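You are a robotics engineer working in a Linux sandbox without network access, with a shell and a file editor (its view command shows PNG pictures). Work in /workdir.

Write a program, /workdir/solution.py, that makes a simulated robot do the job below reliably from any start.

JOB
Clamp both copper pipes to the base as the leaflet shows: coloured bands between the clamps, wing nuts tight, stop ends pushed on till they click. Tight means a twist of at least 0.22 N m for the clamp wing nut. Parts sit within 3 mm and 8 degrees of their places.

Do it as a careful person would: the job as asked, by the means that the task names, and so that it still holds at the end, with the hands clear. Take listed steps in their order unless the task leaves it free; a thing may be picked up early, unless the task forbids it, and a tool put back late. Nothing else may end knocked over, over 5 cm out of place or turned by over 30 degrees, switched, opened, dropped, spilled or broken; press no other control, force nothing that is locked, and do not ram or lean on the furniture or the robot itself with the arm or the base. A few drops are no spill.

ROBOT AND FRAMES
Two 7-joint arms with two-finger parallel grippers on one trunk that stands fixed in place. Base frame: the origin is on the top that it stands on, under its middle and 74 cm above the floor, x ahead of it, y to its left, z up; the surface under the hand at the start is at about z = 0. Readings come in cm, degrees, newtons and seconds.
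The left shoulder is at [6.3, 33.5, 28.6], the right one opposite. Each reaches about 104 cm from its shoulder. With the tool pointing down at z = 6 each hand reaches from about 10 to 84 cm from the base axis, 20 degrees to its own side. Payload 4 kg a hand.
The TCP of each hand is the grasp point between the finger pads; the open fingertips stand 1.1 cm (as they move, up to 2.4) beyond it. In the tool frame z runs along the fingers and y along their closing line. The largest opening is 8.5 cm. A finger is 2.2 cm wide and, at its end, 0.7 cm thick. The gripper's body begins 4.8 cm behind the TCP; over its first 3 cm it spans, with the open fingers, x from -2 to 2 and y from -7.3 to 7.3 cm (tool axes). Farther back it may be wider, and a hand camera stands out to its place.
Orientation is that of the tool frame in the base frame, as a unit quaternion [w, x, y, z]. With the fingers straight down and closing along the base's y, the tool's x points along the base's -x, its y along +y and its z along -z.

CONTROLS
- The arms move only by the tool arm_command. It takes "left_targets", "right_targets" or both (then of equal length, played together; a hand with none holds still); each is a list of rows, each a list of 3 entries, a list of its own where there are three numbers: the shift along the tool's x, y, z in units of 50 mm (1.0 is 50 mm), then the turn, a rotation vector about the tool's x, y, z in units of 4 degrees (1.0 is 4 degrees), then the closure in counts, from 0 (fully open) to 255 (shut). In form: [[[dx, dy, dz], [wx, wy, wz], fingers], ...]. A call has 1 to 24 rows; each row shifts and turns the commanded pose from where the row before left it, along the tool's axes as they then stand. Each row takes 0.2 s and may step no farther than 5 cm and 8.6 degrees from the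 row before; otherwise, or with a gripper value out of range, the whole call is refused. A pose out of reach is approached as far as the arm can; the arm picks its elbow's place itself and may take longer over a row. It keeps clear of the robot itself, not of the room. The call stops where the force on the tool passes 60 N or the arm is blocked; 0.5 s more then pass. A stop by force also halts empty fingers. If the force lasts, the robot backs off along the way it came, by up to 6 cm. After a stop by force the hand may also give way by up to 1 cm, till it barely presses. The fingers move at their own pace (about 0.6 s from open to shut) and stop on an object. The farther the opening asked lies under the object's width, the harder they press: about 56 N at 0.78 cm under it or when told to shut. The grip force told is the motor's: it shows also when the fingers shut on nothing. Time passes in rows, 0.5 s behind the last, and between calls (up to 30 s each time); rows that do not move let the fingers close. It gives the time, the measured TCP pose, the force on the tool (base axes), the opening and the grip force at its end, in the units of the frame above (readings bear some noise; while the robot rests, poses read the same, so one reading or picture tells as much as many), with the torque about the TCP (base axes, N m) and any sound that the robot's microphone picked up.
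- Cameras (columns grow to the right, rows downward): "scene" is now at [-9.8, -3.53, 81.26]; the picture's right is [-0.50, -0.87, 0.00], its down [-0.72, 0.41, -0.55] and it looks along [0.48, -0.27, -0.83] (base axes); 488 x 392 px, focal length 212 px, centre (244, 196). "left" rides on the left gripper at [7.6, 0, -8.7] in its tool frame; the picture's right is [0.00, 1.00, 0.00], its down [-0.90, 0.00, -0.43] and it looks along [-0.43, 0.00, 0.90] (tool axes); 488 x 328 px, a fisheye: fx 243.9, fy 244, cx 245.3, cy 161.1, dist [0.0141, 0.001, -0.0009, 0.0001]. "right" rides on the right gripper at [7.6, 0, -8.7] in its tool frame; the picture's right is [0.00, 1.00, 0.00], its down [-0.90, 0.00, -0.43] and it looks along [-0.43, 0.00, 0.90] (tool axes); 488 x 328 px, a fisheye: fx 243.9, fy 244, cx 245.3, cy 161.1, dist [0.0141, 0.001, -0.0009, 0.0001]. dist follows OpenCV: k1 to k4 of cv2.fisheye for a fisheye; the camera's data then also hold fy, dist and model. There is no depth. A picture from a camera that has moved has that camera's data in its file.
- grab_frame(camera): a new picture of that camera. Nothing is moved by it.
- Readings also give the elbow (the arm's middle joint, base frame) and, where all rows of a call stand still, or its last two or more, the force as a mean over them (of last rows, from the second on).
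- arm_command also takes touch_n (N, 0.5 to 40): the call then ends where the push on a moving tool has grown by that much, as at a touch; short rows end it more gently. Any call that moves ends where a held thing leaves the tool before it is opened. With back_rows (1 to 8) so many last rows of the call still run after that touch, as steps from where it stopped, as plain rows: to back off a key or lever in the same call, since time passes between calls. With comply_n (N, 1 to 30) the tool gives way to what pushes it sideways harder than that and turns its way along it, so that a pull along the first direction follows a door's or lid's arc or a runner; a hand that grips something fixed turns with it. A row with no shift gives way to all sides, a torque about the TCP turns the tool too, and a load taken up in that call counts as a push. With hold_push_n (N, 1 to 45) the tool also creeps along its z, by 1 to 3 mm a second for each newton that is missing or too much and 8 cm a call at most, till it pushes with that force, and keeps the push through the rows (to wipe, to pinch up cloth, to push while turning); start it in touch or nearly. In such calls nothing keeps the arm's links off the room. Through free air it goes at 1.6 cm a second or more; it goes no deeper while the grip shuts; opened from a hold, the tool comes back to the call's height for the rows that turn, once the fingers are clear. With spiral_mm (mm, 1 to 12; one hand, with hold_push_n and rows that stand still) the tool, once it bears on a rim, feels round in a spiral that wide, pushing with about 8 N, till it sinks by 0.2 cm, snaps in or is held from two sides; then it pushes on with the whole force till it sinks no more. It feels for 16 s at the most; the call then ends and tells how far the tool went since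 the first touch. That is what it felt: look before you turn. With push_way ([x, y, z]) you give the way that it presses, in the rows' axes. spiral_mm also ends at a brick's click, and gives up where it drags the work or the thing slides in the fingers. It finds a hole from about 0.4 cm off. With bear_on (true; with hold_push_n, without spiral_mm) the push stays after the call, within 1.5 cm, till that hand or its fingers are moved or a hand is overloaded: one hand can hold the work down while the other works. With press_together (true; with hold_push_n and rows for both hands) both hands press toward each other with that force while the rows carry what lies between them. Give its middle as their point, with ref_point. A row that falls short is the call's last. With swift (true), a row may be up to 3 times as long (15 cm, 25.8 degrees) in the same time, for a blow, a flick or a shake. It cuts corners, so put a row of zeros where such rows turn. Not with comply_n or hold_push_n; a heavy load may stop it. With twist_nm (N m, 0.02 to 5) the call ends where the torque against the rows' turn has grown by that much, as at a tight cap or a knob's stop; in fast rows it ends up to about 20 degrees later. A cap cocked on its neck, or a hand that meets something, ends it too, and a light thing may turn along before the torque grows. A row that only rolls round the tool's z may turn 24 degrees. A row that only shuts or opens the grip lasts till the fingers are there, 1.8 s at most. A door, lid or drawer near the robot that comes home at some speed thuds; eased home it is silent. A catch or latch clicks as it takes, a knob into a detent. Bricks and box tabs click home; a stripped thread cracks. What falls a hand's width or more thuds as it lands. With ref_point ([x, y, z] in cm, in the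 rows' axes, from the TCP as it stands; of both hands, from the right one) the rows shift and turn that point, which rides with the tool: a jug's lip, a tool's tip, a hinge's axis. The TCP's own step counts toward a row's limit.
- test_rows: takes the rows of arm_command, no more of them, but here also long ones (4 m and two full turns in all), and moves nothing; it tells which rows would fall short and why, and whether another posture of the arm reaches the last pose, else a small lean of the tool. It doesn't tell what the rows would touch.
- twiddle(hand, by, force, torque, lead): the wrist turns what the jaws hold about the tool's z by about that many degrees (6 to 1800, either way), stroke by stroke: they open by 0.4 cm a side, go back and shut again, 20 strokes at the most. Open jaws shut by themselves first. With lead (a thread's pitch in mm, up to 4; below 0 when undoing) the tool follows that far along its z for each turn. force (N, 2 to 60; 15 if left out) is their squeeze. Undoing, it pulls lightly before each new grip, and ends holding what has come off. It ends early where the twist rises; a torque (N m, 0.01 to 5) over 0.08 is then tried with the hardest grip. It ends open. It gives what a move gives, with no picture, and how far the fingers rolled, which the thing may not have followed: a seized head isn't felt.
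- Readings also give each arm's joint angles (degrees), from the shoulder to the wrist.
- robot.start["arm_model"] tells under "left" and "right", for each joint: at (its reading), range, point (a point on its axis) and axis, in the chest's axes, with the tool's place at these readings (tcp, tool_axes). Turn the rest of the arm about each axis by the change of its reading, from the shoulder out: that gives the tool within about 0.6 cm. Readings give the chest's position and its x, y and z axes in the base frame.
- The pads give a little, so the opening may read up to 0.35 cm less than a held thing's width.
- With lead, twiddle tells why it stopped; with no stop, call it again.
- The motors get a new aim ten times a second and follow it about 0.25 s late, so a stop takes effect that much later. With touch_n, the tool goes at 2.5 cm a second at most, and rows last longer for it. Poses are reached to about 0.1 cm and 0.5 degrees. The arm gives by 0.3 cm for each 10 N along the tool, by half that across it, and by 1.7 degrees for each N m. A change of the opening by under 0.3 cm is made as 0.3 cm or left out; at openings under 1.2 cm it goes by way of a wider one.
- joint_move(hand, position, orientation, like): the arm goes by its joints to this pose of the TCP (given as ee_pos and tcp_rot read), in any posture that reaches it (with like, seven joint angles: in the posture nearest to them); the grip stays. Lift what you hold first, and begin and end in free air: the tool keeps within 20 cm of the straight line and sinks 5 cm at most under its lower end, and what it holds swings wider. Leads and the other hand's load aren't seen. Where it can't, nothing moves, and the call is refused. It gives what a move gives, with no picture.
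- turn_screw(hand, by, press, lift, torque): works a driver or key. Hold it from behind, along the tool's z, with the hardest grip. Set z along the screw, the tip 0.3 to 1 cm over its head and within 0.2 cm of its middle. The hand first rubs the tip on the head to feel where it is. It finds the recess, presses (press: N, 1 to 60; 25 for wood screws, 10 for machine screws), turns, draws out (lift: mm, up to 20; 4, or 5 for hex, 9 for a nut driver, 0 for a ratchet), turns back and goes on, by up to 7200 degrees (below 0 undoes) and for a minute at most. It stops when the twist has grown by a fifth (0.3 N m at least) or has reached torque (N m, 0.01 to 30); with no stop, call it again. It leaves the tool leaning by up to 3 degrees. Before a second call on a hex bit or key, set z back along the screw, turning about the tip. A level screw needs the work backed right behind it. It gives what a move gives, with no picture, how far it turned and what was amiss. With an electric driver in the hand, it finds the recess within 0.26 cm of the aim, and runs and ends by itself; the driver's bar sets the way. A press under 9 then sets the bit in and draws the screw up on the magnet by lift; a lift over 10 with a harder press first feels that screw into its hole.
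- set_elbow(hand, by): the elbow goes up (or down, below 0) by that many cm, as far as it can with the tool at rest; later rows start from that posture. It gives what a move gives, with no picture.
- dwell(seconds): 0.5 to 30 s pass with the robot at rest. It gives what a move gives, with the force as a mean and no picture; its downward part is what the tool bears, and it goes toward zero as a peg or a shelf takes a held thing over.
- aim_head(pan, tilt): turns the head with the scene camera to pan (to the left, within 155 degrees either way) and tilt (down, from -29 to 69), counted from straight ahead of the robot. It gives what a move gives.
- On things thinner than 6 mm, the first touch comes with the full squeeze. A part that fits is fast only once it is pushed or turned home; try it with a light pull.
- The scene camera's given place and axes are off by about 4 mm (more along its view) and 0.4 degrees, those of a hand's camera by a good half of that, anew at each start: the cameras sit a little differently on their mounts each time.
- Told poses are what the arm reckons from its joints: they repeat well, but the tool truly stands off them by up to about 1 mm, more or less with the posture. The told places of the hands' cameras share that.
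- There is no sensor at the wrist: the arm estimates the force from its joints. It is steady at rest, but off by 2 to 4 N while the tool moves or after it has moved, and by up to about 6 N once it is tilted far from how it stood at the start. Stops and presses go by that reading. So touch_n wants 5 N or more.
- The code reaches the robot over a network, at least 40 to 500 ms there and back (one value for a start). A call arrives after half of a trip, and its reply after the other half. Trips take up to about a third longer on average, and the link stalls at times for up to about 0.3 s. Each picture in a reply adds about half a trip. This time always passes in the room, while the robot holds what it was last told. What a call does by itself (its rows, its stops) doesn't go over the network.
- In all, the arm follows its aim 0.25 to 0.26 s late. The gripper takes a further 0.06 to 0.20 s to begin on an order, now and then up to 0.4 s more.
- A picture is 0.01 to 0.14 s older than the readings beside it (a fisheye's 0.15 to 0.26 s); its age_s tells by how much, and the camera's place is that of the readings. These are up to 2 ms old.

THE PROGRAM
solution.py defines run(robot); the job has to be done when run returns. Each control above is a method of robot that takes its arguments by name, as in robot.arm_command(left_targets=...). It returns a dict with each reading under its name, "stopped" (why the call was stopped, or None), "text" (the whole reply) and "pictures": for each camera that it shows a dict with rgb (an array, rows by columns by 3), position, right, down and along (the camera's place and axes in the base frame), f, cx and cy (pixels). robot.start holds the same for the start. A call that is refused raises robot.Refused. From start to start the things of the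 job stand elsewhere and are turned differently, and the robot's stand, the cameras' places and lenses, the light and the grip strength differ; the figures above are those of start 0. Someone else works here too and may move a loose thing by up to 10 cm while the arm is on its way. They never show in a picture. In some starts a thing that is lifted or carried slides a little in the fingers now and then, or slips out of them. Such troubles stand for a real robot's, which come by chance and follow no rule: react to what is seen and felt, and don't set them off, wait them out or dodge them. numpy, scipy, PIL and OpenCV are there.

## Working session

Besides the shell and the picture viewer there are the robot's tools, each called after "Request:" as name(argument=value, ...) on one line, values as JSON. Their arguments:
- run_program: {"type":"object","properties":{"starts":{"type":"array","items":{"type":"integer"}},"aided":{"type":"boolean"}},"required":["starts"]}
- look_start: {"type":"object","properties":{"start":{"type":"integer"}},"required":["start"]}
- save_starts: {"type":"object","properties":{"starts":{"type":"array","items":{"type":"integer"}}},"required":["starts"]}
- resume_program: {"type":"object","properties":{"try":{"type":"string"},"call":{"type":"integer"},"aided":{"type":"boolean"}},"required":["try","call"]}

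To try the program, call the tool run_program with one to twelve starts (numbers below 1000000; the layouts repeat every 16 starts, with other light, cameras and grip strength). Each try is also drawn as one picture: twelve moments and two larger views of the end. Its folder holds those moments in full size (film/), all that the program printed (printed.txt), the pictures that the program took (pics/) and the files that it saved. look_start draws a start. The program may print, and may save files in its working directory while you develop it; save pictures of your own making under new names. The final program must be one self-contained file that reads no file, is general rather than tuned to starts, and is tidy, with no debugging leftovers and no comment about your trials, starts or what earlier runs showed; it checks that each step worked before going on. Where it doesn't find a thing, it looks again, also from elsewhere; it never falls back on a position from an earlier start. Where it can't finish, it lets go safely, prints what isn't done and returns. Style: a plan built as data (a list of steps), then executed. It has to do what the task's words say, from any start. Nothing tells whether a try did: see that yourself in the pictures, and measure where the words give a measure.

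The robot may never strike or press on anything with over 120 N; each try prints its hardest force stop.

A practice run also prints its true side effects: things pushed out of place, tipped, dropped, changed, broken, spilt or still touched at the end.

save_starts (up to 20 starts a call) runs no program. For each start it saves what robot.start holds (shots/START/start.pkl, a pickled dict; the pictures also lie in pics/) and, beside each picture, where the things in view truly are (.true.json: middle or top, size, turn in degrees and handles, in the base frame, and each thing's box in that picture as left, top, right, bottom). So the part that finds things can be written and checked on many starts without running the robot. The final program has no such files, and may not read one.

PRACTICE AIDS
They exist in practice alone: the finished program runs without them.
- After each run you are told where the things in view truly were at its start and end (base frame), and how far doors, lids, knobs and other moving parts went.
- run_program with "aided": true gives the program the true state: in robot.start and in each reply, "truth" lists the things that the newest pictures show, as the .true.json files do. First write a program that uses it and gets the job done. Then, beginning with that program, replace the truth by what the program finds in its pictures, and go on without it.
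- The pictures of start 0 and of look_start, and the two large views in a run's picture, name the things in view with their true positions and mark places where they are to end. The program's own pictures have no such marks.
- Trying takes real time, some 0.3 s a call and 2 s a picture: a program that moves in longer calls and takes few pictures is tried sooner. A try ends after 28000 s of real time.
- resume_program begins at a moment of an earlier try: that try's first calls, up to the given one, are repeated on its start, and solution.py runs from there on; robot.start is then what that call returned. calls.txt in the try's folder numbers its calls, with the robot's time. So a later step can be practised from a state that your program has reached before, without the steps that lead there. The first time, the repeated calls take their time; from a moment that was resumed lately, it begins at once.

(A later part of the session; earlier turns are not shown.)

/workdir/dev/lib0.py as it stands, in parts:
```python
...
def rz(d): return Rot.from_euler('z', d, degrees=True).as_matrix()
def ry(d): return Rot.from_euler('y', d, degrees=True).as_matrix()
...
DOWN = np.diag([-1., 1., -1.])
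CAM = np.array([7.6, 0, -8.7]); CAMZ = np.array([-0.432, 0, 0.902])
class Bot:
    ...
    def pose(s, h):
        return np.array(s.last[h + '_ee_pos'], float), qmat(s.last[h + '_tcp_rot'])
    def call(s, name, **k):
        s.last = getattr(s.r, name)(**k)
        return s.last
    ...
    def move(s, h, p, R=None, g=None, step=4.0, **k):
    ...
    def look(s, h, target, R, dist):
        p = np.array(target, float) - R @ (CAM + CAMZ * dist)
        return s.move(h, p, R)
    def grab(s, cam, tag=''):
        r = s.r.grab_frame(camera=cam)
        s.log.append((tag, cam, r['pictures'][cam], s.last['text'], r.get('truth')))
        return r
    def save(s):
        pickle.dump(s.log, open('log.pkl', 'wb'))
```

Request:
run_program(starts=[0], aided=true)

```text
start 0: the program ran to its end; ended at 41 s after 38 calls; force stops 0; side effects: none; picture: runs/003_start0/film.png
truly, at the start (base frame, cm): clamp shell middle [12.1, -13.3, 0.9], turned 170.0 degrees; clamp shell middle [21.2, 11.6, 0.9], turned -66.0 degrees; clamp cover plate middle [28.6, 2.2, 0.5], turned -2.0 degrees; clamp shell middle [33.4, -55.0, 0.9], turned -123.0 degrees; clamp shell middle [15.3, -42.8, 0.9], turned -63.0 degrees; clamp cover plate middle [20.8, -18.2, 0.5], turned 31.0 degrees; red banded pipe middle [45.6, -2.4, 1.9], turned -96.0 degrees; blue banded pipe middle [47.8, -38.0, 1.9], turned -110.0 degrees; clamp wing nut middle [34.5, 6.7, 0.6], turned -150.0 degrees; clamp wing nut middle [32.3, -43.1, 0.6], turned 5.0 degrees; pipe stop end middle [14.6, -5.9, 1.5], turned 73.0 degrees; pipe stop end middle [17.3, -29.1, 1.5], turned 124.0 degrees; blue pipe holder middle [47.7, -38.3, 0.8], turned -110.0 degrees; red pipe holder middle [45.6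, -2.1, 0.8], turned -96.0 degrees; grey parts bin middle [64.0, -66.0, 3.0], turned -90.0 degrees; pipe run leaflet middle [67.2, -21.6, 13.3], turned -94.0 degrees
truly, at the end (base frame, cm): clamp shell middle [12.1, -13.3, 0.9], turned 170.0 degrees; clamp shell middle [21.2, 11.6, 0.9], turned -66.0 degrees; clamp cover plate middle [28.6, 2.2, 0.5], turned -2.0 degrees; clamp shell middle [33.4, -55.0, 0.9], turned -123.0 degrees; clamp shell middle [15.3, -42.8, 0.9], turned -63.0 degrees; clamp cover plate middle [20.8, -18.2, 0.5], turned 31.0 degrees; red banded pipe middle [45.6, -2.4, 1.9], turned -96.0 degrees; blue banded pipe middle [47.8, -38.0, 1.9], turned -110.0 degrees; clamp wing nut middle [34.5, 6.7, 0.6], turned -150.0 degrees; clamp wing nut middle [32.3, -43.1, 0.6], turned 5.0 degrees; pipe stop end middle [14.6, -5.9, 1.5], turned 73.0 degrees; pipe stop end middle [17.3, -29.1, 1.5], turned 124.0 degrees; blue pipe holder middle [47.7, -38.3, 0.8], turned -110.0 degrees; red pipe holder middle [45.6, -2.1, 0.8], turned -96.0 degrees; grey parts bin middle [64.0, -66.0, 3.0], turned -90.0 degrees; clamp base middle [33.0, -18.0, 2.8], turned -90.0 degrees
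t angles', 'right_elbow', "left joints allow a turn about the tool's z of", 'chest position', 'chest axes', 'head pan, tilt', 'truth', 'pictures']) dict_keys([]) 0.7811994552612305
left t 3.5 err [ 0.07  0.03 -0.1 ] 0.5 F [-0.4, -2.0, 1.3] open 8.52 0.0 [42.9, 39.5, -4.3, 69.6, 35.5, 50.9, 116.4]
left t 4.9 err [-0.    0.02 -0.01] 0.26 F [0.8, -1.0, 1.3] open 8.52 0.0 [49.8, 50.7, -4.9, 47.5, 34.9, 62.9, 116.7]
left t 7.0 err [-0.1   1.78  0.08] 0.53 F [-0.6, -1.7, 0.1] open 8.52 0.0 [55.8, 71.1, -3.3, 3.0, 31.8, 84.7, 126.9]
left t 8.7 err [-0.19 11.53  0.03] 0.71 F [0.0, -0.7, 0.9] open 8.52 0.0 [56.0, 71.7, -3.2, 1.7, 31.8, 85.2, 127.1]
left t 10.4 err [ 3.43 10.79  6.36] 1.06 F [0.7, -0.9, 2.2] open 8.52 0.0 [56.7, 72.2, -2.9, 2.1, 32.0, 84.3, 125.9]
left t 12.1 err [-0.05 -0.05  0.02] 0.31 F [0.5, -0.1, 0.4] open 8.52 0.0 [59.1, 65.3, -1.3, 28.8, 33.2, 69.5, 113.4]
left t 13.8 err [0.01 0.   0.01] 0.37 F [-1.0, -1.3, 2.2] open 8.52 0.0 [54.4, 49.7, -0.3, 62.3, 36.4, 51.9, 106.9]
left t 15.2 err [-0.08  0.04 -0.06] 0.46 F [0.4, -1.3, 0.8] open 8.52 0.2 [49.0, 39.7, 1.3, 83.0, 40.0, 39.7, 104.1]
left t 16.6 err [0.03 0.07 0.02] 0.31 F [-1.3, -1.3, 2.8] open 8.52 0.1 [58.2, 41.2, 7.8, 94.2, 47.0, 31.5, 88.9]
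left t 18.8 err [ 0.03 -0.09  0.09] 0.27 F [0.5, -0.7, 0.6] open 8.52 0.0 [61.0, 50.0, 3.4, 74.0, 40.3, 44.4, 94.3]
left t 21.1 err [ 0.07  0.08 -0.03] 0.34 F [-0.7, -1.2, 0.9] open 8.52 0.0 [63.4, 62.1, -0.1, 47.2, 36.6, 59.0, 100.3]
left t 23.6 err [-0.07  3.32 -0.1 ] 0.12 F [1.1, -0.5, 1.5] open 8.52 0.2 [66.0, 82.3, -1.0, 1.2, 32.9, 81.9, 113.5]
taken dict_keys(['stopped', 'text', 'taken', 'truth', 'pictures']) 17.666378021240234
left t 27.6 err [ 0.08 -0.07 -0.03] 0.43 F [-0.8, 1.3, 0.5] open 8.52 0.1 [36.9, 31.3, -19.1, 76.7, 10.4, 73.5, 123.9]
left t 30.0 err [0.02 0.01 0.1 ] 0.16 F [-0.3, -0.1, 0.3] open 8.52 0.0 [54.1, 45.4, -18.2, 73.6, 14.3, 63.2, 106.4]
left t 31.9 err [-0.11 -0.02 -0.08] 0.2 F [-0.5, 0.8, 0.6] open 8.52 0.0 [49.0, 42.2, -17.1, 86.2, 14.1, 53.9, 109.7]
left t 34.1 err [ 0.16 -0.01  0.2 ] 0.2 F [-0.7, 0.7, 0.7] open 8.52 0.0 [57.5, 55.0, -16.9, 57.9, 14.7, 68.8, 107.2]
left t 37.3 err [-0.21  0.01 -0.22] 0.36 F [-0.4, 0.4, 0.5] open 8.52 0.1 [29.9, 35.7, -16.3, 115.2, 18.1, 31.4, 120.8]
left t 38.7 err [ 0.01 -0.04  0.02] 0.11 F [0.2, 0.9, 0.7] open 8.52 0.0 [40.8, 35.0, -15.9, 116.3, 17.8, 30.8, 110.7]
left t 40.3 err [ 0.01  0.08 -0.02] 0.36 F [-0.7, -0.3, 2.2] open 8.52 0.0 [40.7, 25.7, -14.7, 138.0, 20.7, 17.8, 106.3]
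```

```bash
cd /workdir; ls runs/003_start0 runs/003_start0/pics runs/003_start0/film; head -c 3500 runs/003_start0/printed.txt; echo; head -20 runs/003_start0/calls.txt
cat > mont.py <<'E'
import sys, cv2, numpy as np
# mont.py out cols scale rot180 files...
out,cols,sc,rot=sys.argv[1],int(sys.argv[2]),float(sys.argv[3]),int(sys.argv[4])
ims=[]
for f in sys.argv[5:]:
    im=cv2.imread(f)
    if rot and 'scene' not in f: im=im[::-1,::-1]
    im=cv2.resize(im,(int(488*sc),int(328*sc)),interpolation=cv2.INTER_CUBIC if sc>1 else cv2.INTER_AREA)
    cv2.putText(im,f.split('/')[-1][:-4],(4,14),0,0.5,(0,255,255),1)
    ims.append(im)
while len(ims)%cols: ims.append(ims[0]*0)
cv2.imwrite(out,np.vstack([np.hstack(ims[i:i+cols]) for i in range(0,len(ims),cols)]))
E
python3 mont.py v/a.png 4 1 1 $(ls runs/003_start0/pics/*left.png | tail -18)
```

```text
runs/003_start0:
calls.txt
film
film.png
log.pkl
pics
printed.txt
solution.py

runs/003_start0/film:
00_0s.png
01_5s.png
02_5s.png
03_10s.png
04_17s.png
05_17s.png
06_24s.png
07_24s.png
08_30s.png
09_37s.png
10_37s.png
11_41s.png

runs/003_start0/pics:
000_left.json
000_left.png
000_right.json
000_right.png
000_scene.json
000_scene.png
003_left.json
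003_left.png
005_left.json
005_left.png
008_left.json
008_left.png
010_left.json
010_left.png
013_left.json
013_left.png
015_left.json
015_left.png
017_left.json
017_left.png
019_left.json
019_left.png
022_left.json
022_left.png
024_left.json
024_left.png
026_left.json
026_left.png
029_left.json
029_left.png
033_left.json
033_left.png
035_left.json
035_left.png
037_left.json
037_left.png
040_left.json
040_left.png
042_left.json
042_left.png
044_left.json
044_left.png
dict_keys(['stopped', 'text', 't', 'left_ee_pos', 'left_tcp_rot', 'left_wrist_force', 'left_ft_torque', 'left_opening', 'left_grasp_force', 'left_joint angles', 'left_elbow', 'right_ee_pos', 'right_tcp_rot', 'right_wrist_force', 'right_ft_torque', 'right_opening', 'right_grasp_force', 'right_joint angles', 'right_elbow', 'chest position', 'chest axes', 'head pan, tilt', 'truth', 'pictures', 'arm_model'])
[{'name': 'clamp shell', 'centre': [12.1, -13.3, 0.9], 'size': [3.0, 6.7, 1.8], 'yaw': 170.0, 'tilt': 0, 'foot_top_z': [0.0, 1.8]}, {'name': 'clamp shell', 'centre': [21.2, 11.6, 0.9], 'size': [3.0, 6.7, 1.8], 'yaw': -66.0, 'tilt': 180, 'foot_top_z': [0.0, 1.8]}, {'name': 'clamp cover plate', 'centre': [28.6, 2.2, 0.5], 'size': [3.0, 7.5, 1.0], 'yaw': -2.0, 'tilt': 0, 'foot_top_z': [0.0, 1.1]}, {'name': 'clamp shell', 'centre': [33.4, -55.0, 0.9], 'size': [3.0, 6.7, 1.8], 'yaw': -123.0, 'tilt': 0, 'foot_top_z': [0.0, 1.8]}, {'name': 'clamp shell', 'centre': [15.3, -42.8, 0.9], 'size': [3.0, 6.7, 1.8], 'yaw': -63.0, 'tilt': 180, 'foot_top_z': [0.0, 1.8]}, {'name': 'clamp cover plate', 'centre': [20.8, -18.2, 0.5], 'size': [3.0, 7.5, 1.0], 'yaw': 31.0, 'tilt': 0, 'foot_top_z': [0.0, 1.1]}, {'name': 'red banded pipe', 'centre': [45.6, -2.4, 1.9], 'size': [2.5, 2.9, 28.6], 'yaw': -96.0, 'tilt': 90, 'foot_top_z':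 [0.6, 3.1]}, {'name': 'blue banded pipe', 'centre': [47.8, -38.0, 1.9], 'size': [2.5, 2.9, 28.6], 'yaw': -110.0, 'tilt': 90, 'foot_top_z': [0.6, 3.1]}, {'name': 'clamp wing nut', 'centre': [34.5, 6.7, 0.6], 'size': [3.9, 1.6, 2.2], 'yaw': -150.0, 'tilt': 113, 'foot_top_z': [-0.5, 1.8]}, {'name': 'clamp wing nut', 'centre': [32.3, -43.1, 0.6], 'size': [3.9, 1.6, 2.2], 'yaw': 5.0, 'tilt': 113, 'foot_top_z': [-0.5, 1.8]}, {'name': 'pipe stop end', 'centre': [14.6, -5.9, 1.5], 'size': [3.0, 3.0, 2.8], 'yaw': 73.0, 'tilt': 90, 'foot_top_z': [0.0, 3.1]}, {'name': 'pipe stop end', 'centre': [17.3, -29.1, 1.5], 'size': [3.0, 3.0, 2.8], 'yaw': 124.0, 'tilt': 90, 'foot_top_z': [0.0, 3.1]}, {'name': 'blue pipe holder', 'centre': [47.7, -38.3, 0.8], 'size': [15.0, 4.4, 1.6], 'yaw': -110.0, 'tilt': 0, 'foot_top_z': [0.0, 1.6]}, {'name': 'red pipe holder', 'centre': [45.6, -2.1, 0.8], 'size': [15.0, 4.4, 1.6], 'yaw': -96.0, 'tilt': 0, 'foot_top_z': [0.0, 1.6]}, {'name': 'grey parts bin', 'centre': [64.0, -66.0, 3.0], 'size': [20.0, 26.0, 6.0], 'yaw': -90.0, 'tilt': 0, 'foot_top_z': [0.0, 6.0]}, {'name': 'pipe run leaflet', 'centre': [67.2, -21.6, 13.3], 'size': [42.0, 19.3, 26.5], 'yaw': -94.0, 'tilt': 0, 'foot_top_z': [0.0, 26.5]}]
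left t 1.6 err [-0.1   0.01  0.04] 0.11 F [0.1, 0.3, 0.7] open 8.52 0.1 [37.6, 29.4, -18.4, 70.0, 9.1, 81.8, 124.9]
t: 1.6
left_ee_pos: [39.9, -4.99, 30.04]
left_tcp_rot: [0.001, 0.0, 1.0, 0.0]
left_wrist_force: [0.1, 0.3, 0.7]
left_ft_torque: [0.16, 0.02, -0.03]
left_opening: 8.52
left_grasp_force: 0.1
left_joint angles: [37.6, 29.4, -18.4, 70.0, 9.1, 81.8, 124.9]
left_elbow: [22.58, 20.9, 65.32]
right_ee_pos: [47.87, -51.72, 23.8]
right_tcp_rot: [0.001, 0.0, 1.0, 0.001]
right_wrist_force: [0.0, 0.0, 0.2]
right_ft_torque: [-0.01, -0.03, -0.01]
right_opening: 8.52
right_grasp_force: 0.0
right_joint angles: [0.8, 26.2, 37.7, 90.5, -17.0, 69.0, -139.9]
right_elbow: [24.88, -33.39, 66.19]
left joints allow a turn about the tool's z of: [80.0, -350.0]
chest position: [-0.0, 0.0, 28.58]
chest axes: [[1.0, 0.0, 0.0], [0.0, 1.0, 0.0], [0.0, 0.0, 1.0]]
head pan, tilt: [-29.7, 56.4]
dict_keys(['stopped', 'text', 't', 'left_ee_
1 1.6 s arm_command
2 3.5 s arm_command
3 3.6 s grab_frame
4 4.9 s arm_command
5 5.2 s grab_frame
6 7.0 s arm_command
7 7.1 s grab_frame
8 8.7 s arm_command
9 8.9 s grab_frame
10 10.4 s arm_command
11 10.6 s grab_frame
12 12.1 s arm_command
13 12.2 s grab_frame
14 13.8 s arm_command
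15 13.9 s grab_frame
16 15.2 s arm_command
17 15.3 s grab_frame
18 16.6 s arm_command
19 16.7 s grab_frame
20 18.8 s arm_command
```

View /workdir/v/a.png

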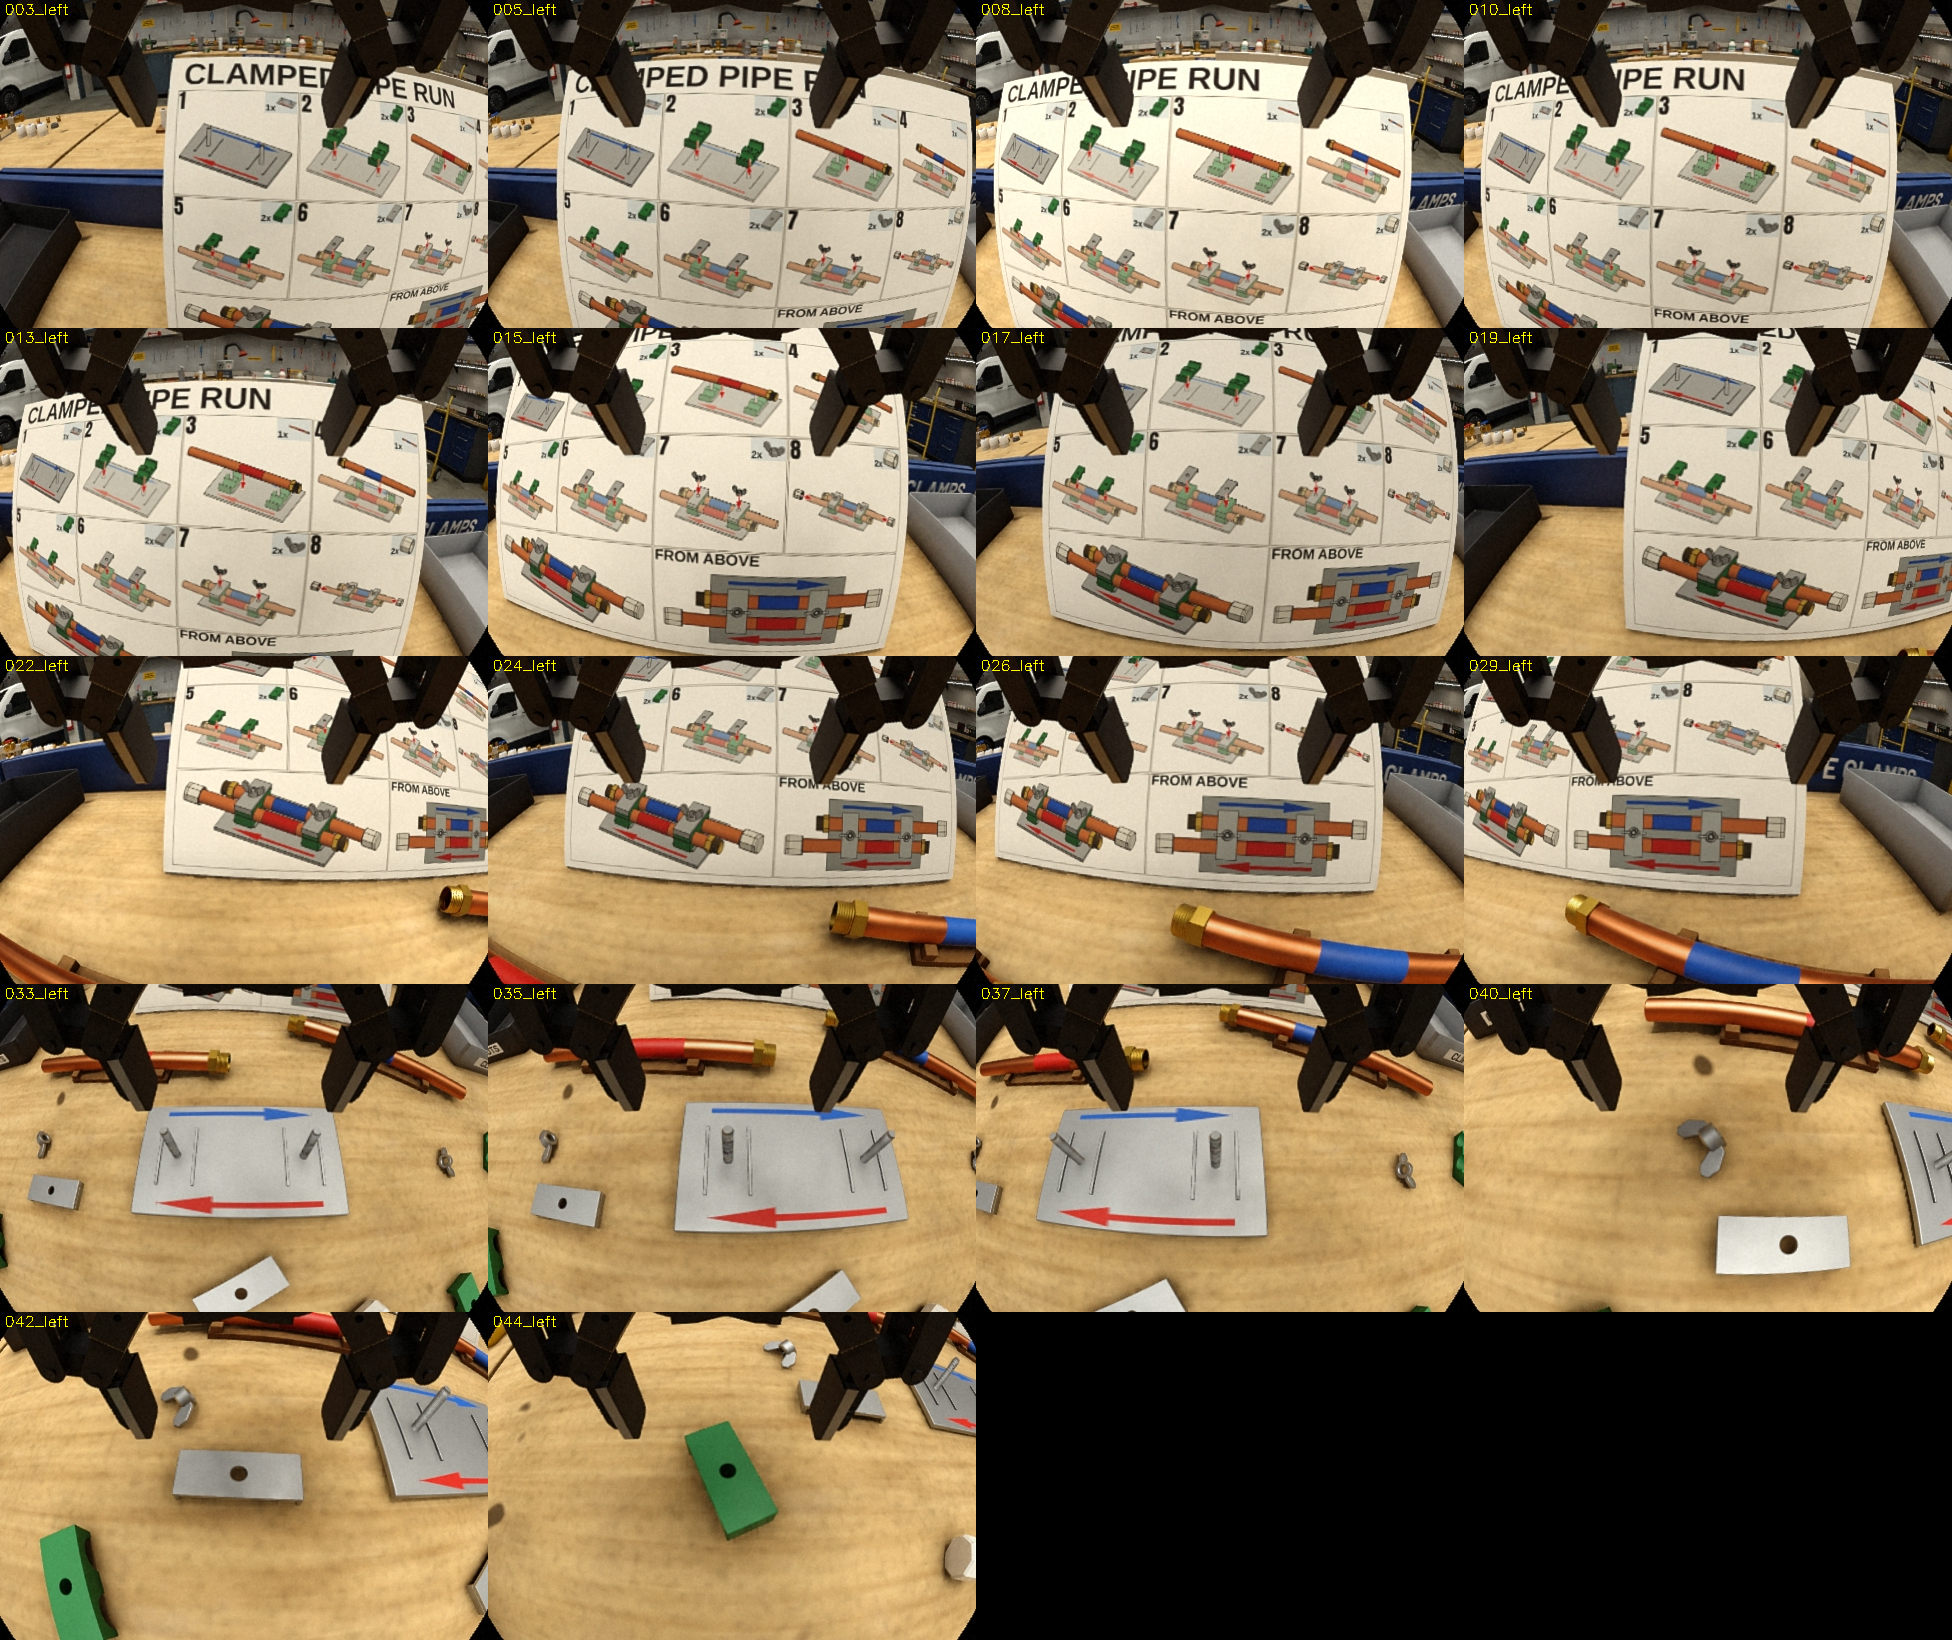

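```bash
cd /workdir; cat > crop.py <<'E'
import sys, cv2, numpy as np
# crop.py out cols scale  file:x0,y0,w,h ...   (coords in the 180-rotated picture for hand cams)
out,cols,sc=sys.argv[1],int(sys.argv[2]),float(sys.argv[3])
ims=[]
for a in sys.argv[4:]:
    f,b=a.split(':'); x,y,w,h=map(int,b.split(','))
    im=cv2.imread(f)
    if 'scene' not in f and 'film' not in f: im=im[::-1,::-1]
    im=np.pad(im,((0,400),(0,400),(0,0)))[y:y+h,x:x+w]
    ims.append(cv2.resize(im,None,fx=sc,fy=sc,interpolation=cv2.INTER_CUBIC))
H=max(i.shape[0] for i in ims);W=max(i.shape[1] for i in ims)
ims=[np.pad(i,((0,H-i.shape[0]),(0,W-i.shape[1]),(0,0))) for i in ims]
while len(ims)%cols: ims.append(ims[0]*0)
cv2.imwrite(out,np.vstack([np.hstack(ims[i:i+cols]) for i in range(0,len(ims),cols)]))
E
P=runs/003_start0/pics; python3 crop.py v/a.png 2 4 $P/026_left.png:170,110,240,130 $P/022_left.png:170,110,240,130 $P/035_left.png:180,115,240,140 $P/040_left.png:180,115,240,140 $P/042_left.png:130,70,240,140 $P/005_left.png:70,85,240,140
```

```text
(no output)
```

View /workdir/v/a.png

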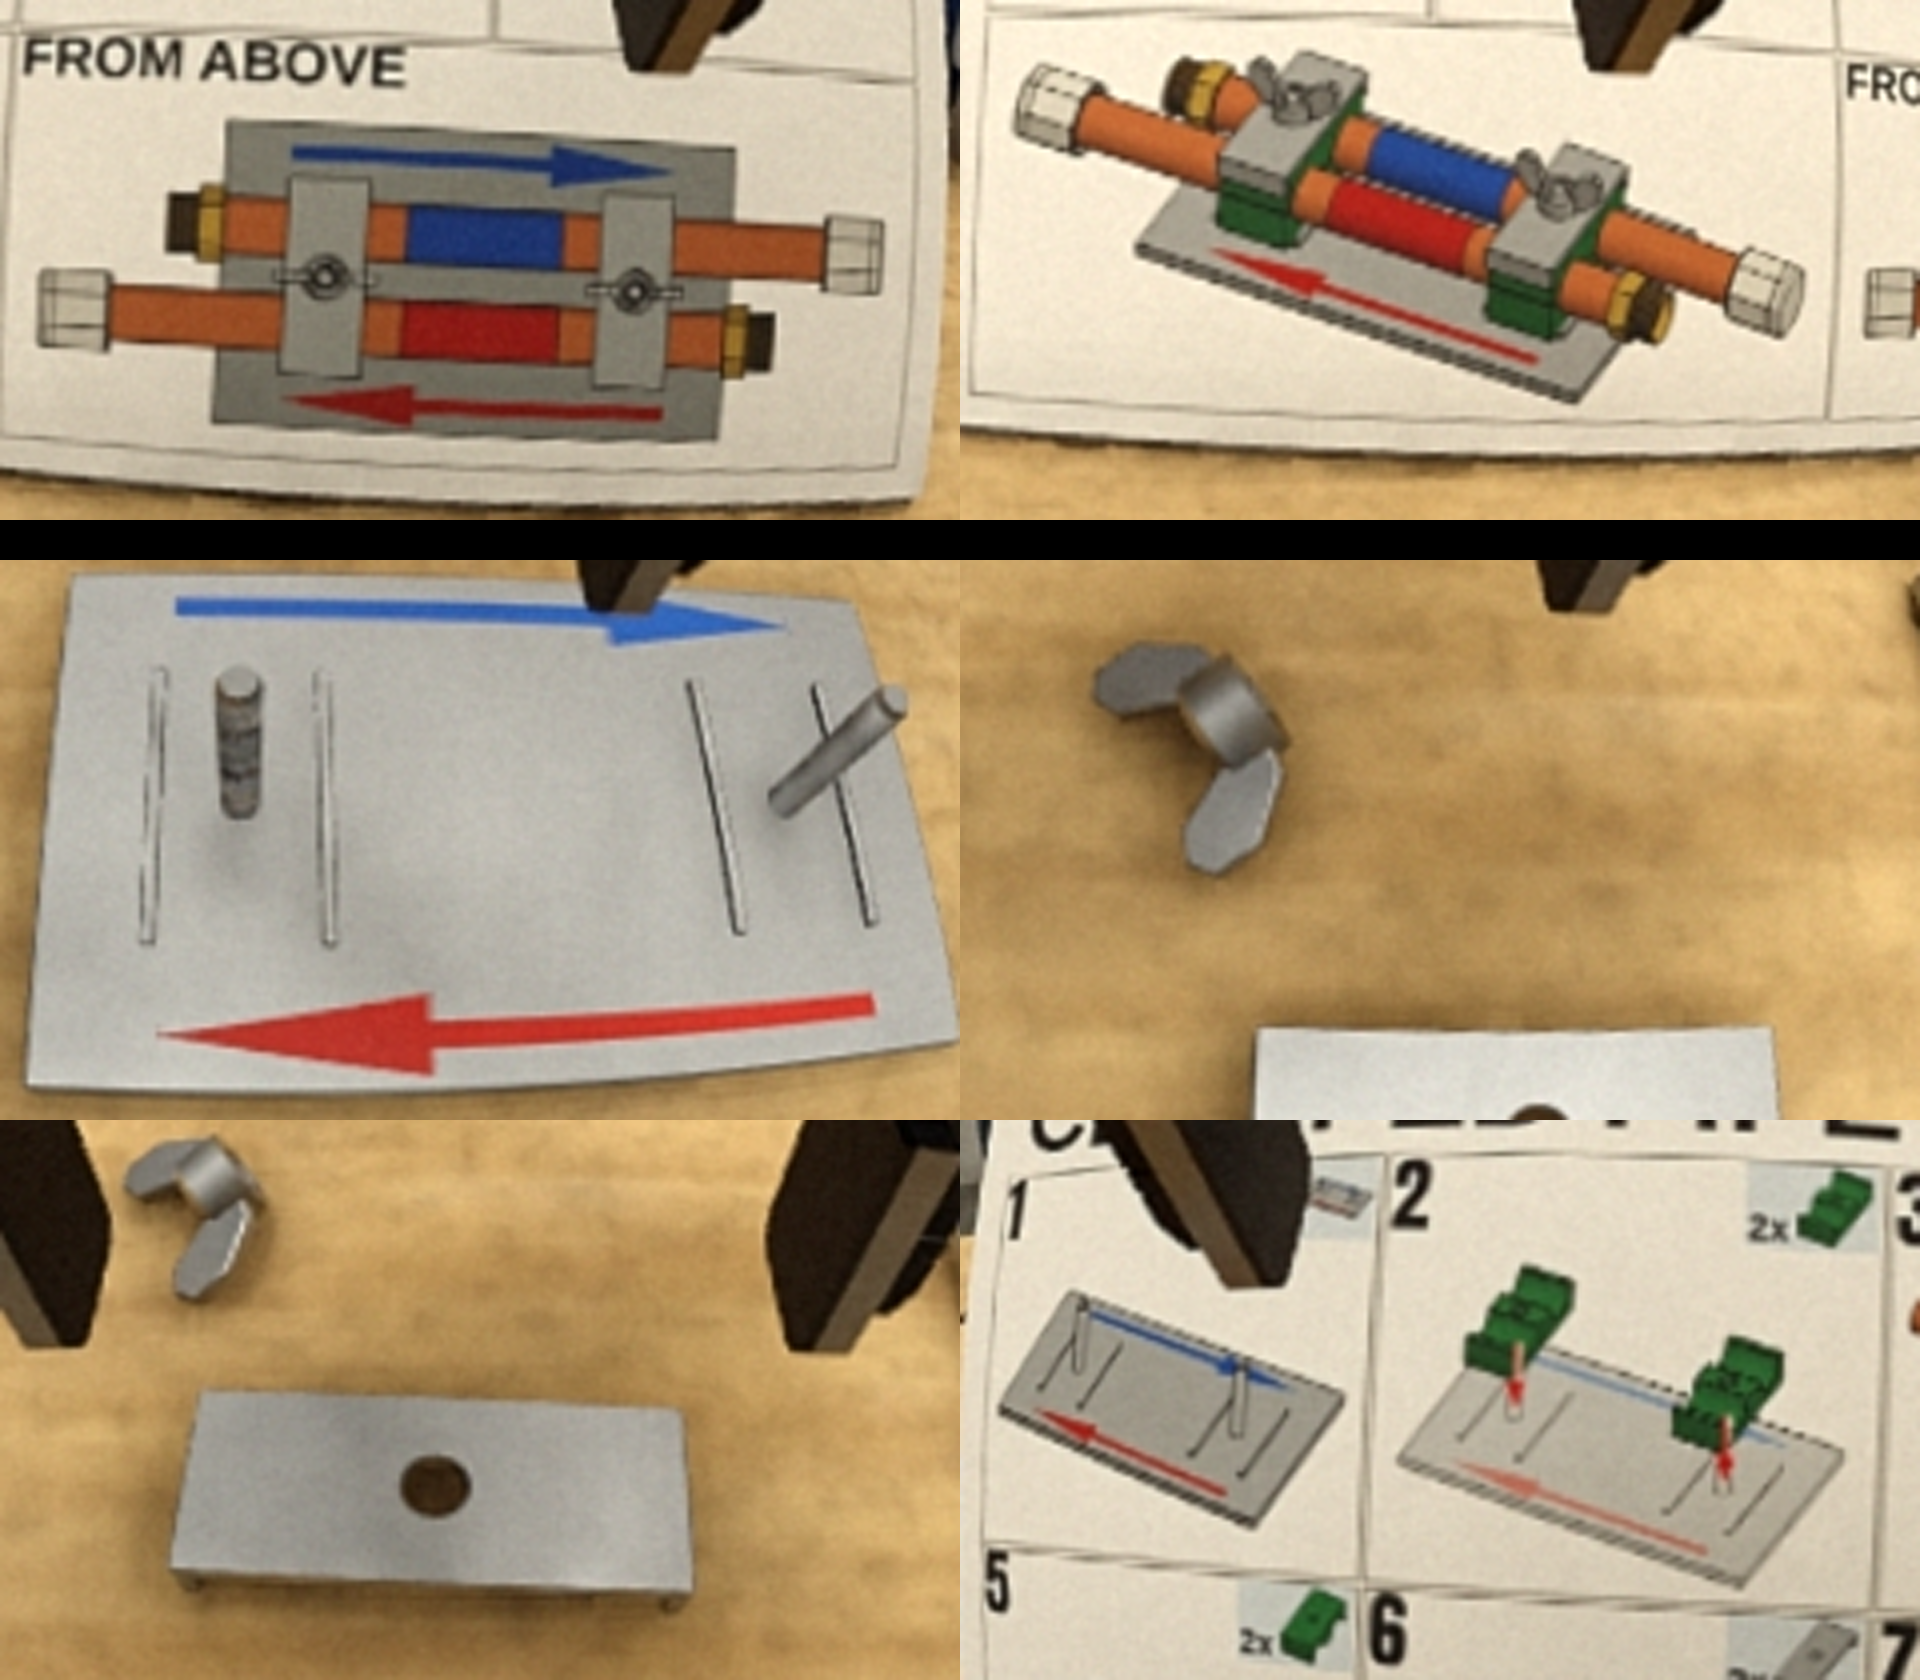

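View /workdir/runs/003_start0/film.png

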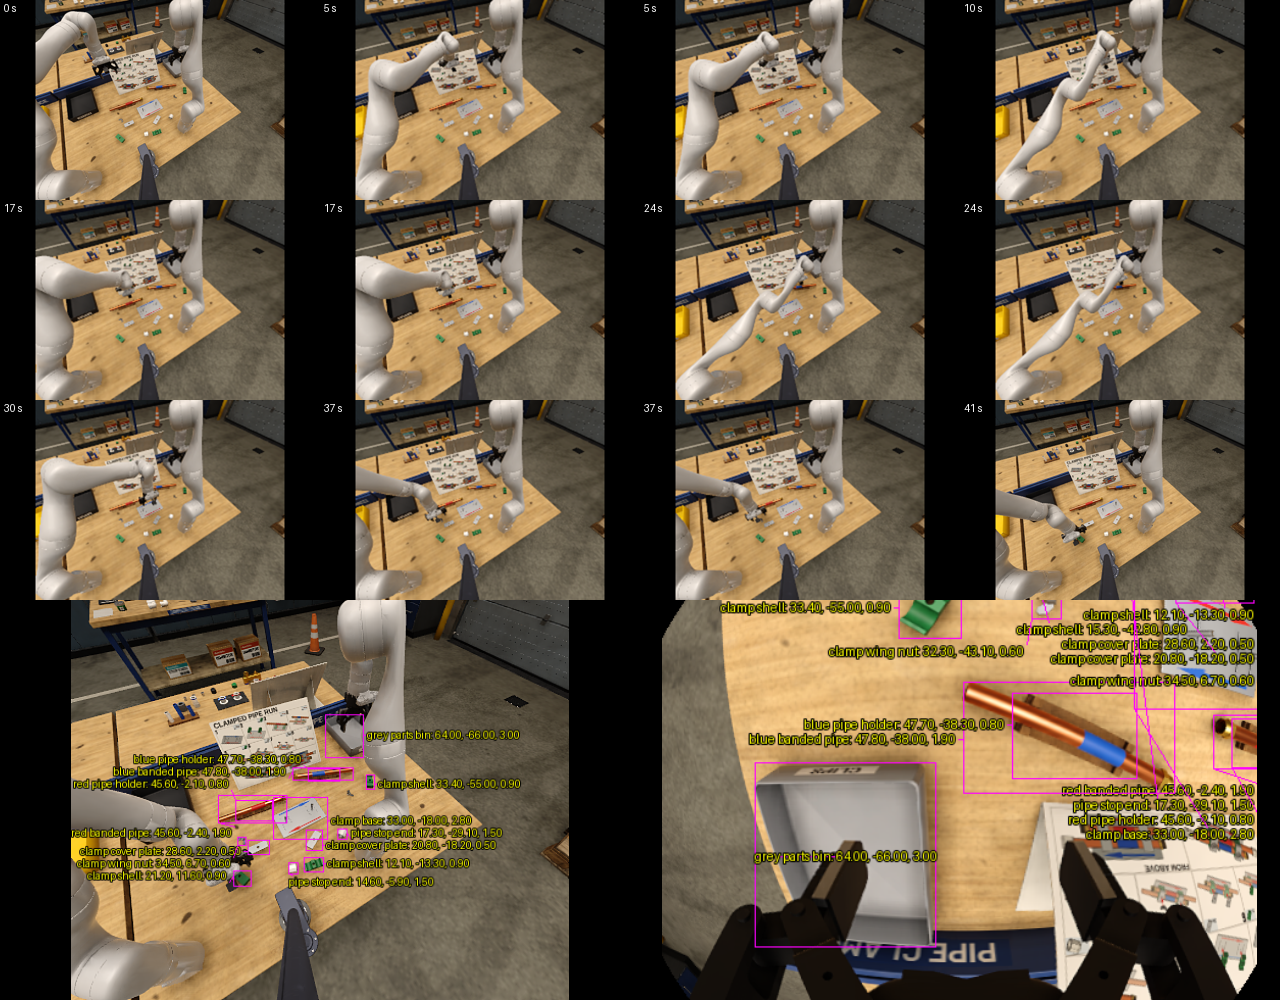

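```bash
cd /workdir; cat > dev/e2.py <<'E'
def run(robot):
    b = Bot(robot)
    h='left'
    b.move(h, [36, -10, 20], DOWN)
    # small steps
    for d in ([0,0,0],[0,0,0],[.03,0,0],[.03,0,0],[.03,0,0],[.1,0,0],[-.03,0,0],[-.03,0,0],[-.1,0,0],[0,.05,0],[0,.05,0],[0,-.1,0],[0,0,.05],[0,0,-.05]):
        r=b.call('arm_command', left_targets=[[[v/5 for v in d],[0,0,0],0]])
        print(d, r['left_ee_pos'], r['left_tcp_rot'], r['t'])
    r=b.call('dwell', seconds=1); print(r['left_ee_pos'], r['left_tcp_rot'])
    for k in range(5):
        b.move(h, [36, -10, 20], DOWN)
    for g in (30,60,90,120,150,180,200,220,235,255,0):
        r=b.call('arm_command', left_targets=[[[0,0,0],[0,0,0],g]])
        print(g, r['left_opening'], r['left_grasp_force'], r['t'])
        if g in (120,255,0): b.grab(h,'fing%d'%g)
    # roll about base
    for a in (0,-60,-120,-180,-240,-300):
        b.move(h,[33,-18,13], rz(-a)@DOWN if False else DOWN@rz(a)); b.grab(h,'roll')
    for a in (-200,-100,0):
        b.move(h,[33,-18,13], DOWN@rz(a))
    # oblique views
    for tgt,d,yaw,tilt in (([33,-12,3],16,-90,40),([33,-12,3],16,-30,35),([33,-18,1],22,0,-22),([34.5,6.7,.6],15,-60,35),([34.5,6.7,.6],15,-150,10),([34.5,6.7,.6],16,30,-20),
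                           ([28.6,2.2,.5],16,0,30),([28.6,2.2,.5],16,-90,40),([21.2,11.6,1],16,-66,40),([12.1,-13.3,1],16,-90,30),([12.1,-13.3,1],16,-170,0),([14.6,-5.9,1.5],16,-17,10),([14.6,-5.9,1.5],16,-107,30),([14.6,-5.9,1.5],16,-197,0),
                           ([45.6,-2.4,1.9],22,0,-15),([45.6,10,1.9],16,-70,30),([45.6,-2,1.9],17,0,30),([45.6,-14,1.9],16,0,20)):
        p,R=b.pose(h); b.move(h,[p[0],p[1],max(p[2],13)],R)
        R=rz(yaw)@ry(-tilt)@DOWN
        p=np.array(tgt,float)-R@(CAM+CAMZ*d)
        b.move(h,[p[0],p[1],max(p[2],13)],R)
        b.look(h,tgt,R,d); b.grab(h,'obl')
    p,R=b.pose(h); b.move(h,[p[0],p[1],13],R)
    # touch table with different openings
    for g in (0,100,150,200,255):
        b.move(h,[35,15,4],DOWN,g=g)
        r=b.call('arm_command', left_targets=[[[0,0,.02],[0,0,0],g]]*0+[[[0,0,.04],[0,0,0],g]]*20, touch_n=6)
        print('touch',g,r['left_ee_pos'],r['left_wrist_force'],r['left_opening'],r['stopped'],r['t'])
    b.move(h,[35,15,10],DOWN,g=0)
    b.save()
E
cat dev/lib0.py dev/e2.py > solution.py
```

```text
(no output)
```

Request:
run_program(starts=[0], aided=true)

```text
start 0: the program ran to its end; ended at 176 s after 134 calls; force stops 0; side effects: none; picture: runs/004_start0/film.png
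truly, at the start (base frame, cm): clamp shell middle [12.1, -13.3, 0.9], turned 170.0 degrees; clamp shell middle [21.2, 11.6, 0.9], turned -66.0 degrees; clamp cover plate middle [28.6, 2.2, 0.5], turned -2.0 degrees; clamp shell middle [33.4, -55.0, 0.9], turned -123.0 degrees; clamp shell middle [15.3, -42.8, 0.9], turned -63.0 degrees; clamp cover plate middle [20.8, -18.2, 0.5], turned 31.0 degrees; red banded pipe middle [45.6, -2.4, 1.9], turned -96.0 degrees; blue banded pipe middle [47.8, -38.0, 1.9], turned -110.0 degrees; clamp wing nut middle [34.5, 6.7, 0.6], turned -150.0 degrees; clamp wing nut middle [32.3, -43.1, 0.6], turned 5.0 degrees; pipe stop end middle [14.6, -5.9, 1.5], turned 73.0 degrees; pipe stop end middle [17.3, -29.1, 1.5], turned 124.0 degrees; blue pipe holder middle [47.7, -38.3, 0.8], turned -110.0 degrees; red pipe holder middle [45.6, -2.1, 0.8], turned -96.0 degrees; grey parts bin middle [64.0, -66.0, 3.0], turned -90.0 degrees; pipe run leaflet middle [67.2, -21.6, 13.3], turned -94.0 degrees
truly, at the end (base frame, cm): clamp shell middle [12.1, -13.3, 0.9], turned 170.0 degrees; clamp shell middle [21.2, 11.6, 0.9], turned -66.0 degrees; clamp cover plate middle [28.6, 2.2, 0.5], turned -2.0 degrees; clamp shell middle [33.4, -55.0, 0.9], turned -123.0 degrees; clamp shell middle [15.3, -42.8, 0.9], turned -63.0 degrees; clamp cover plate middle [20.8, -18.2, 0.5], turned 31.0 degrees; red banded pipe middle [45.6, -2.4, 1.9], turned -96.0 degrees; blue banded pipe middle [47.8, -38.0, 1.9], turned -110.0 degrees; clamp wing nut middle [34.5, 6.7, 0.6], turned -150.0 degrees; clamp wing nut middle [32.3, -43.1, 0.6], turned 5.0 degrees; pipe stop end middle [14.6, -5.9, 1.5], turned 73.0 degrees; pipe stop end middle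 [17.3, -29.1, 1.5], turned 124.0 degrees; red pipe holder middle [45.6, -2.1, 0.8], turned -96.0 degrees; blue pipe holder middle [47.7, -38.3, 0.8], turned -110.0 degrees; grey parts bin middle [64.0, -66.0, 3.0], turned -90.0 degrees; black parts bin middle [64.0, 30.0, 3.0], turned -90.0 degrees
 -0.04 -0.07] 0.34 F [-0.1, 0.4, 1.1] open 8.52 0.1 [64.2, 31.0, 7.7, 111.4, 46.4, 29.6, 82.5]
left t 146.7 err [-0.01  0.14 -0.08] 0.4 F [0.8, -0.5, 1.2] open 8.52 0.0 [69.5, 37.9, 14.9, 114.3, 54.3, 20.7, 71.1]
left t 147.9 err [ 0.04 -0.11  0.09] 0.11 F [0.9, -1.0, 1.3] open 8.52 0.0 [64.4, 30.7, 7.6, 111.9, 48.3, 29.6, 80.7]
left t 149.5 err [-0.02 -0.03 -0.01] 0.14 F [-1.0, -0.8, 0.9] open 8.52 0.0 [55.4, 42.9, -6.7, 81.2, 29.0, 49.4, 102.3]
left t 150.6 err [-0.01  0.01  0.03] 0.14 F [-0.8, -0.2, 2.0] open 8.52 0.0 [56.4, 47.3, -5.1, 83.7, 31.4, 43.0, 98.5]
left t 151.9 err [ 0.01 -0.02  0.06] 0.0 F [-0.1, 0.0, 0.0] open 8.52 0.1 [55.0, 42.9, -7.6, 81.0, 29.7, 49.9, 101.9]
left t 154.2 err [-0.09  0.03 -0.08] 0.26 F [1.4, 0.4, 0.5] open 8.52 0.0 [18.5, 34.0, -17.8, 125.7, 25.5, 23.6, 123.1]
touch 0 [35.01, 14.98, 1.1] [0.2, 1.3, 1.0] 8.52 stopped in row 17 (left hand): the force on the tool changed by as much as was asked; the commanded pose now lies on the row's line, as far along as the tool got 158.3
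left t 159.7 err [ 0.    0.03 -0.03] 0.16 F [-1.5, 1.5, 0.2] open 5.2 0.1 [17.9, 34.1, -18.6, 125.5, 26.2, 23.9, 122.5]
touch 100 [35.02, 15.02, 2.05] [0.3, 1.9, 1.4] 5.2 stopped in row 12 (left hand): the force on the tool changed by as much as was asked; the commanded pose now lies on the row's line, as far along as the tool got 162.6
left t 164.0 err [-0.06 -0.02  0.02] 0.34 F [-1.2, 0.8, -0.3] open 3.52 0.1 [17.7, 34.1, -18.9, 125.5, 26.4, 24.1, 121.7]
touch 150 [34.95, 14.99, 2.33] [-0.3, 1.2, 0.4] 3.52 stopped in row 10 (left hand): the force on the tool changed by as much as was asked; the commanded pose now lies on the row's line, as far along as the tool got 166.7
left t 168.0 err [-0.02 -0.03  0.01] 0.23 F [-0.4, 0.6, -0.1] open 1.8 0.1 [17.3, 34.2, -19.4, 125.4, 27.0, 24.2, 121.7]
touch 200 [34.97, 14.97, 2.43] [-0.2, 0.4, 1.9] 1.8 stopped in row 10 (left hand): the force on the tool changed by as much as was asked; the commanded pose now lies on the row's line, as far along as the tool got 170.7
left t 172.0 err [0.02 0.   0.02] 0.11 F [-0.4, 0.6, -0.1] open 0.0 42.2 [17.0, 34.3, -19.7, 125.4, 27.4, 24.4, 121.4]
touch 255 [35.04, 14.97, 2.4] [0.4, 1.2, 2.1] 0.0 stopped in row 10 (left hand): the force on the tool changed by as much as was asked; the commanded pose now lies on the row's line, as far along as the tool got 174.6
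left t 175.7 err [0.   0.08 0.02] 0.4 F [0.6, 2.0, 1.1] open 8.52 0.1 [9.9, 26.5, -28.3, 122.5, 21.3, 35.4, 126.5]
```

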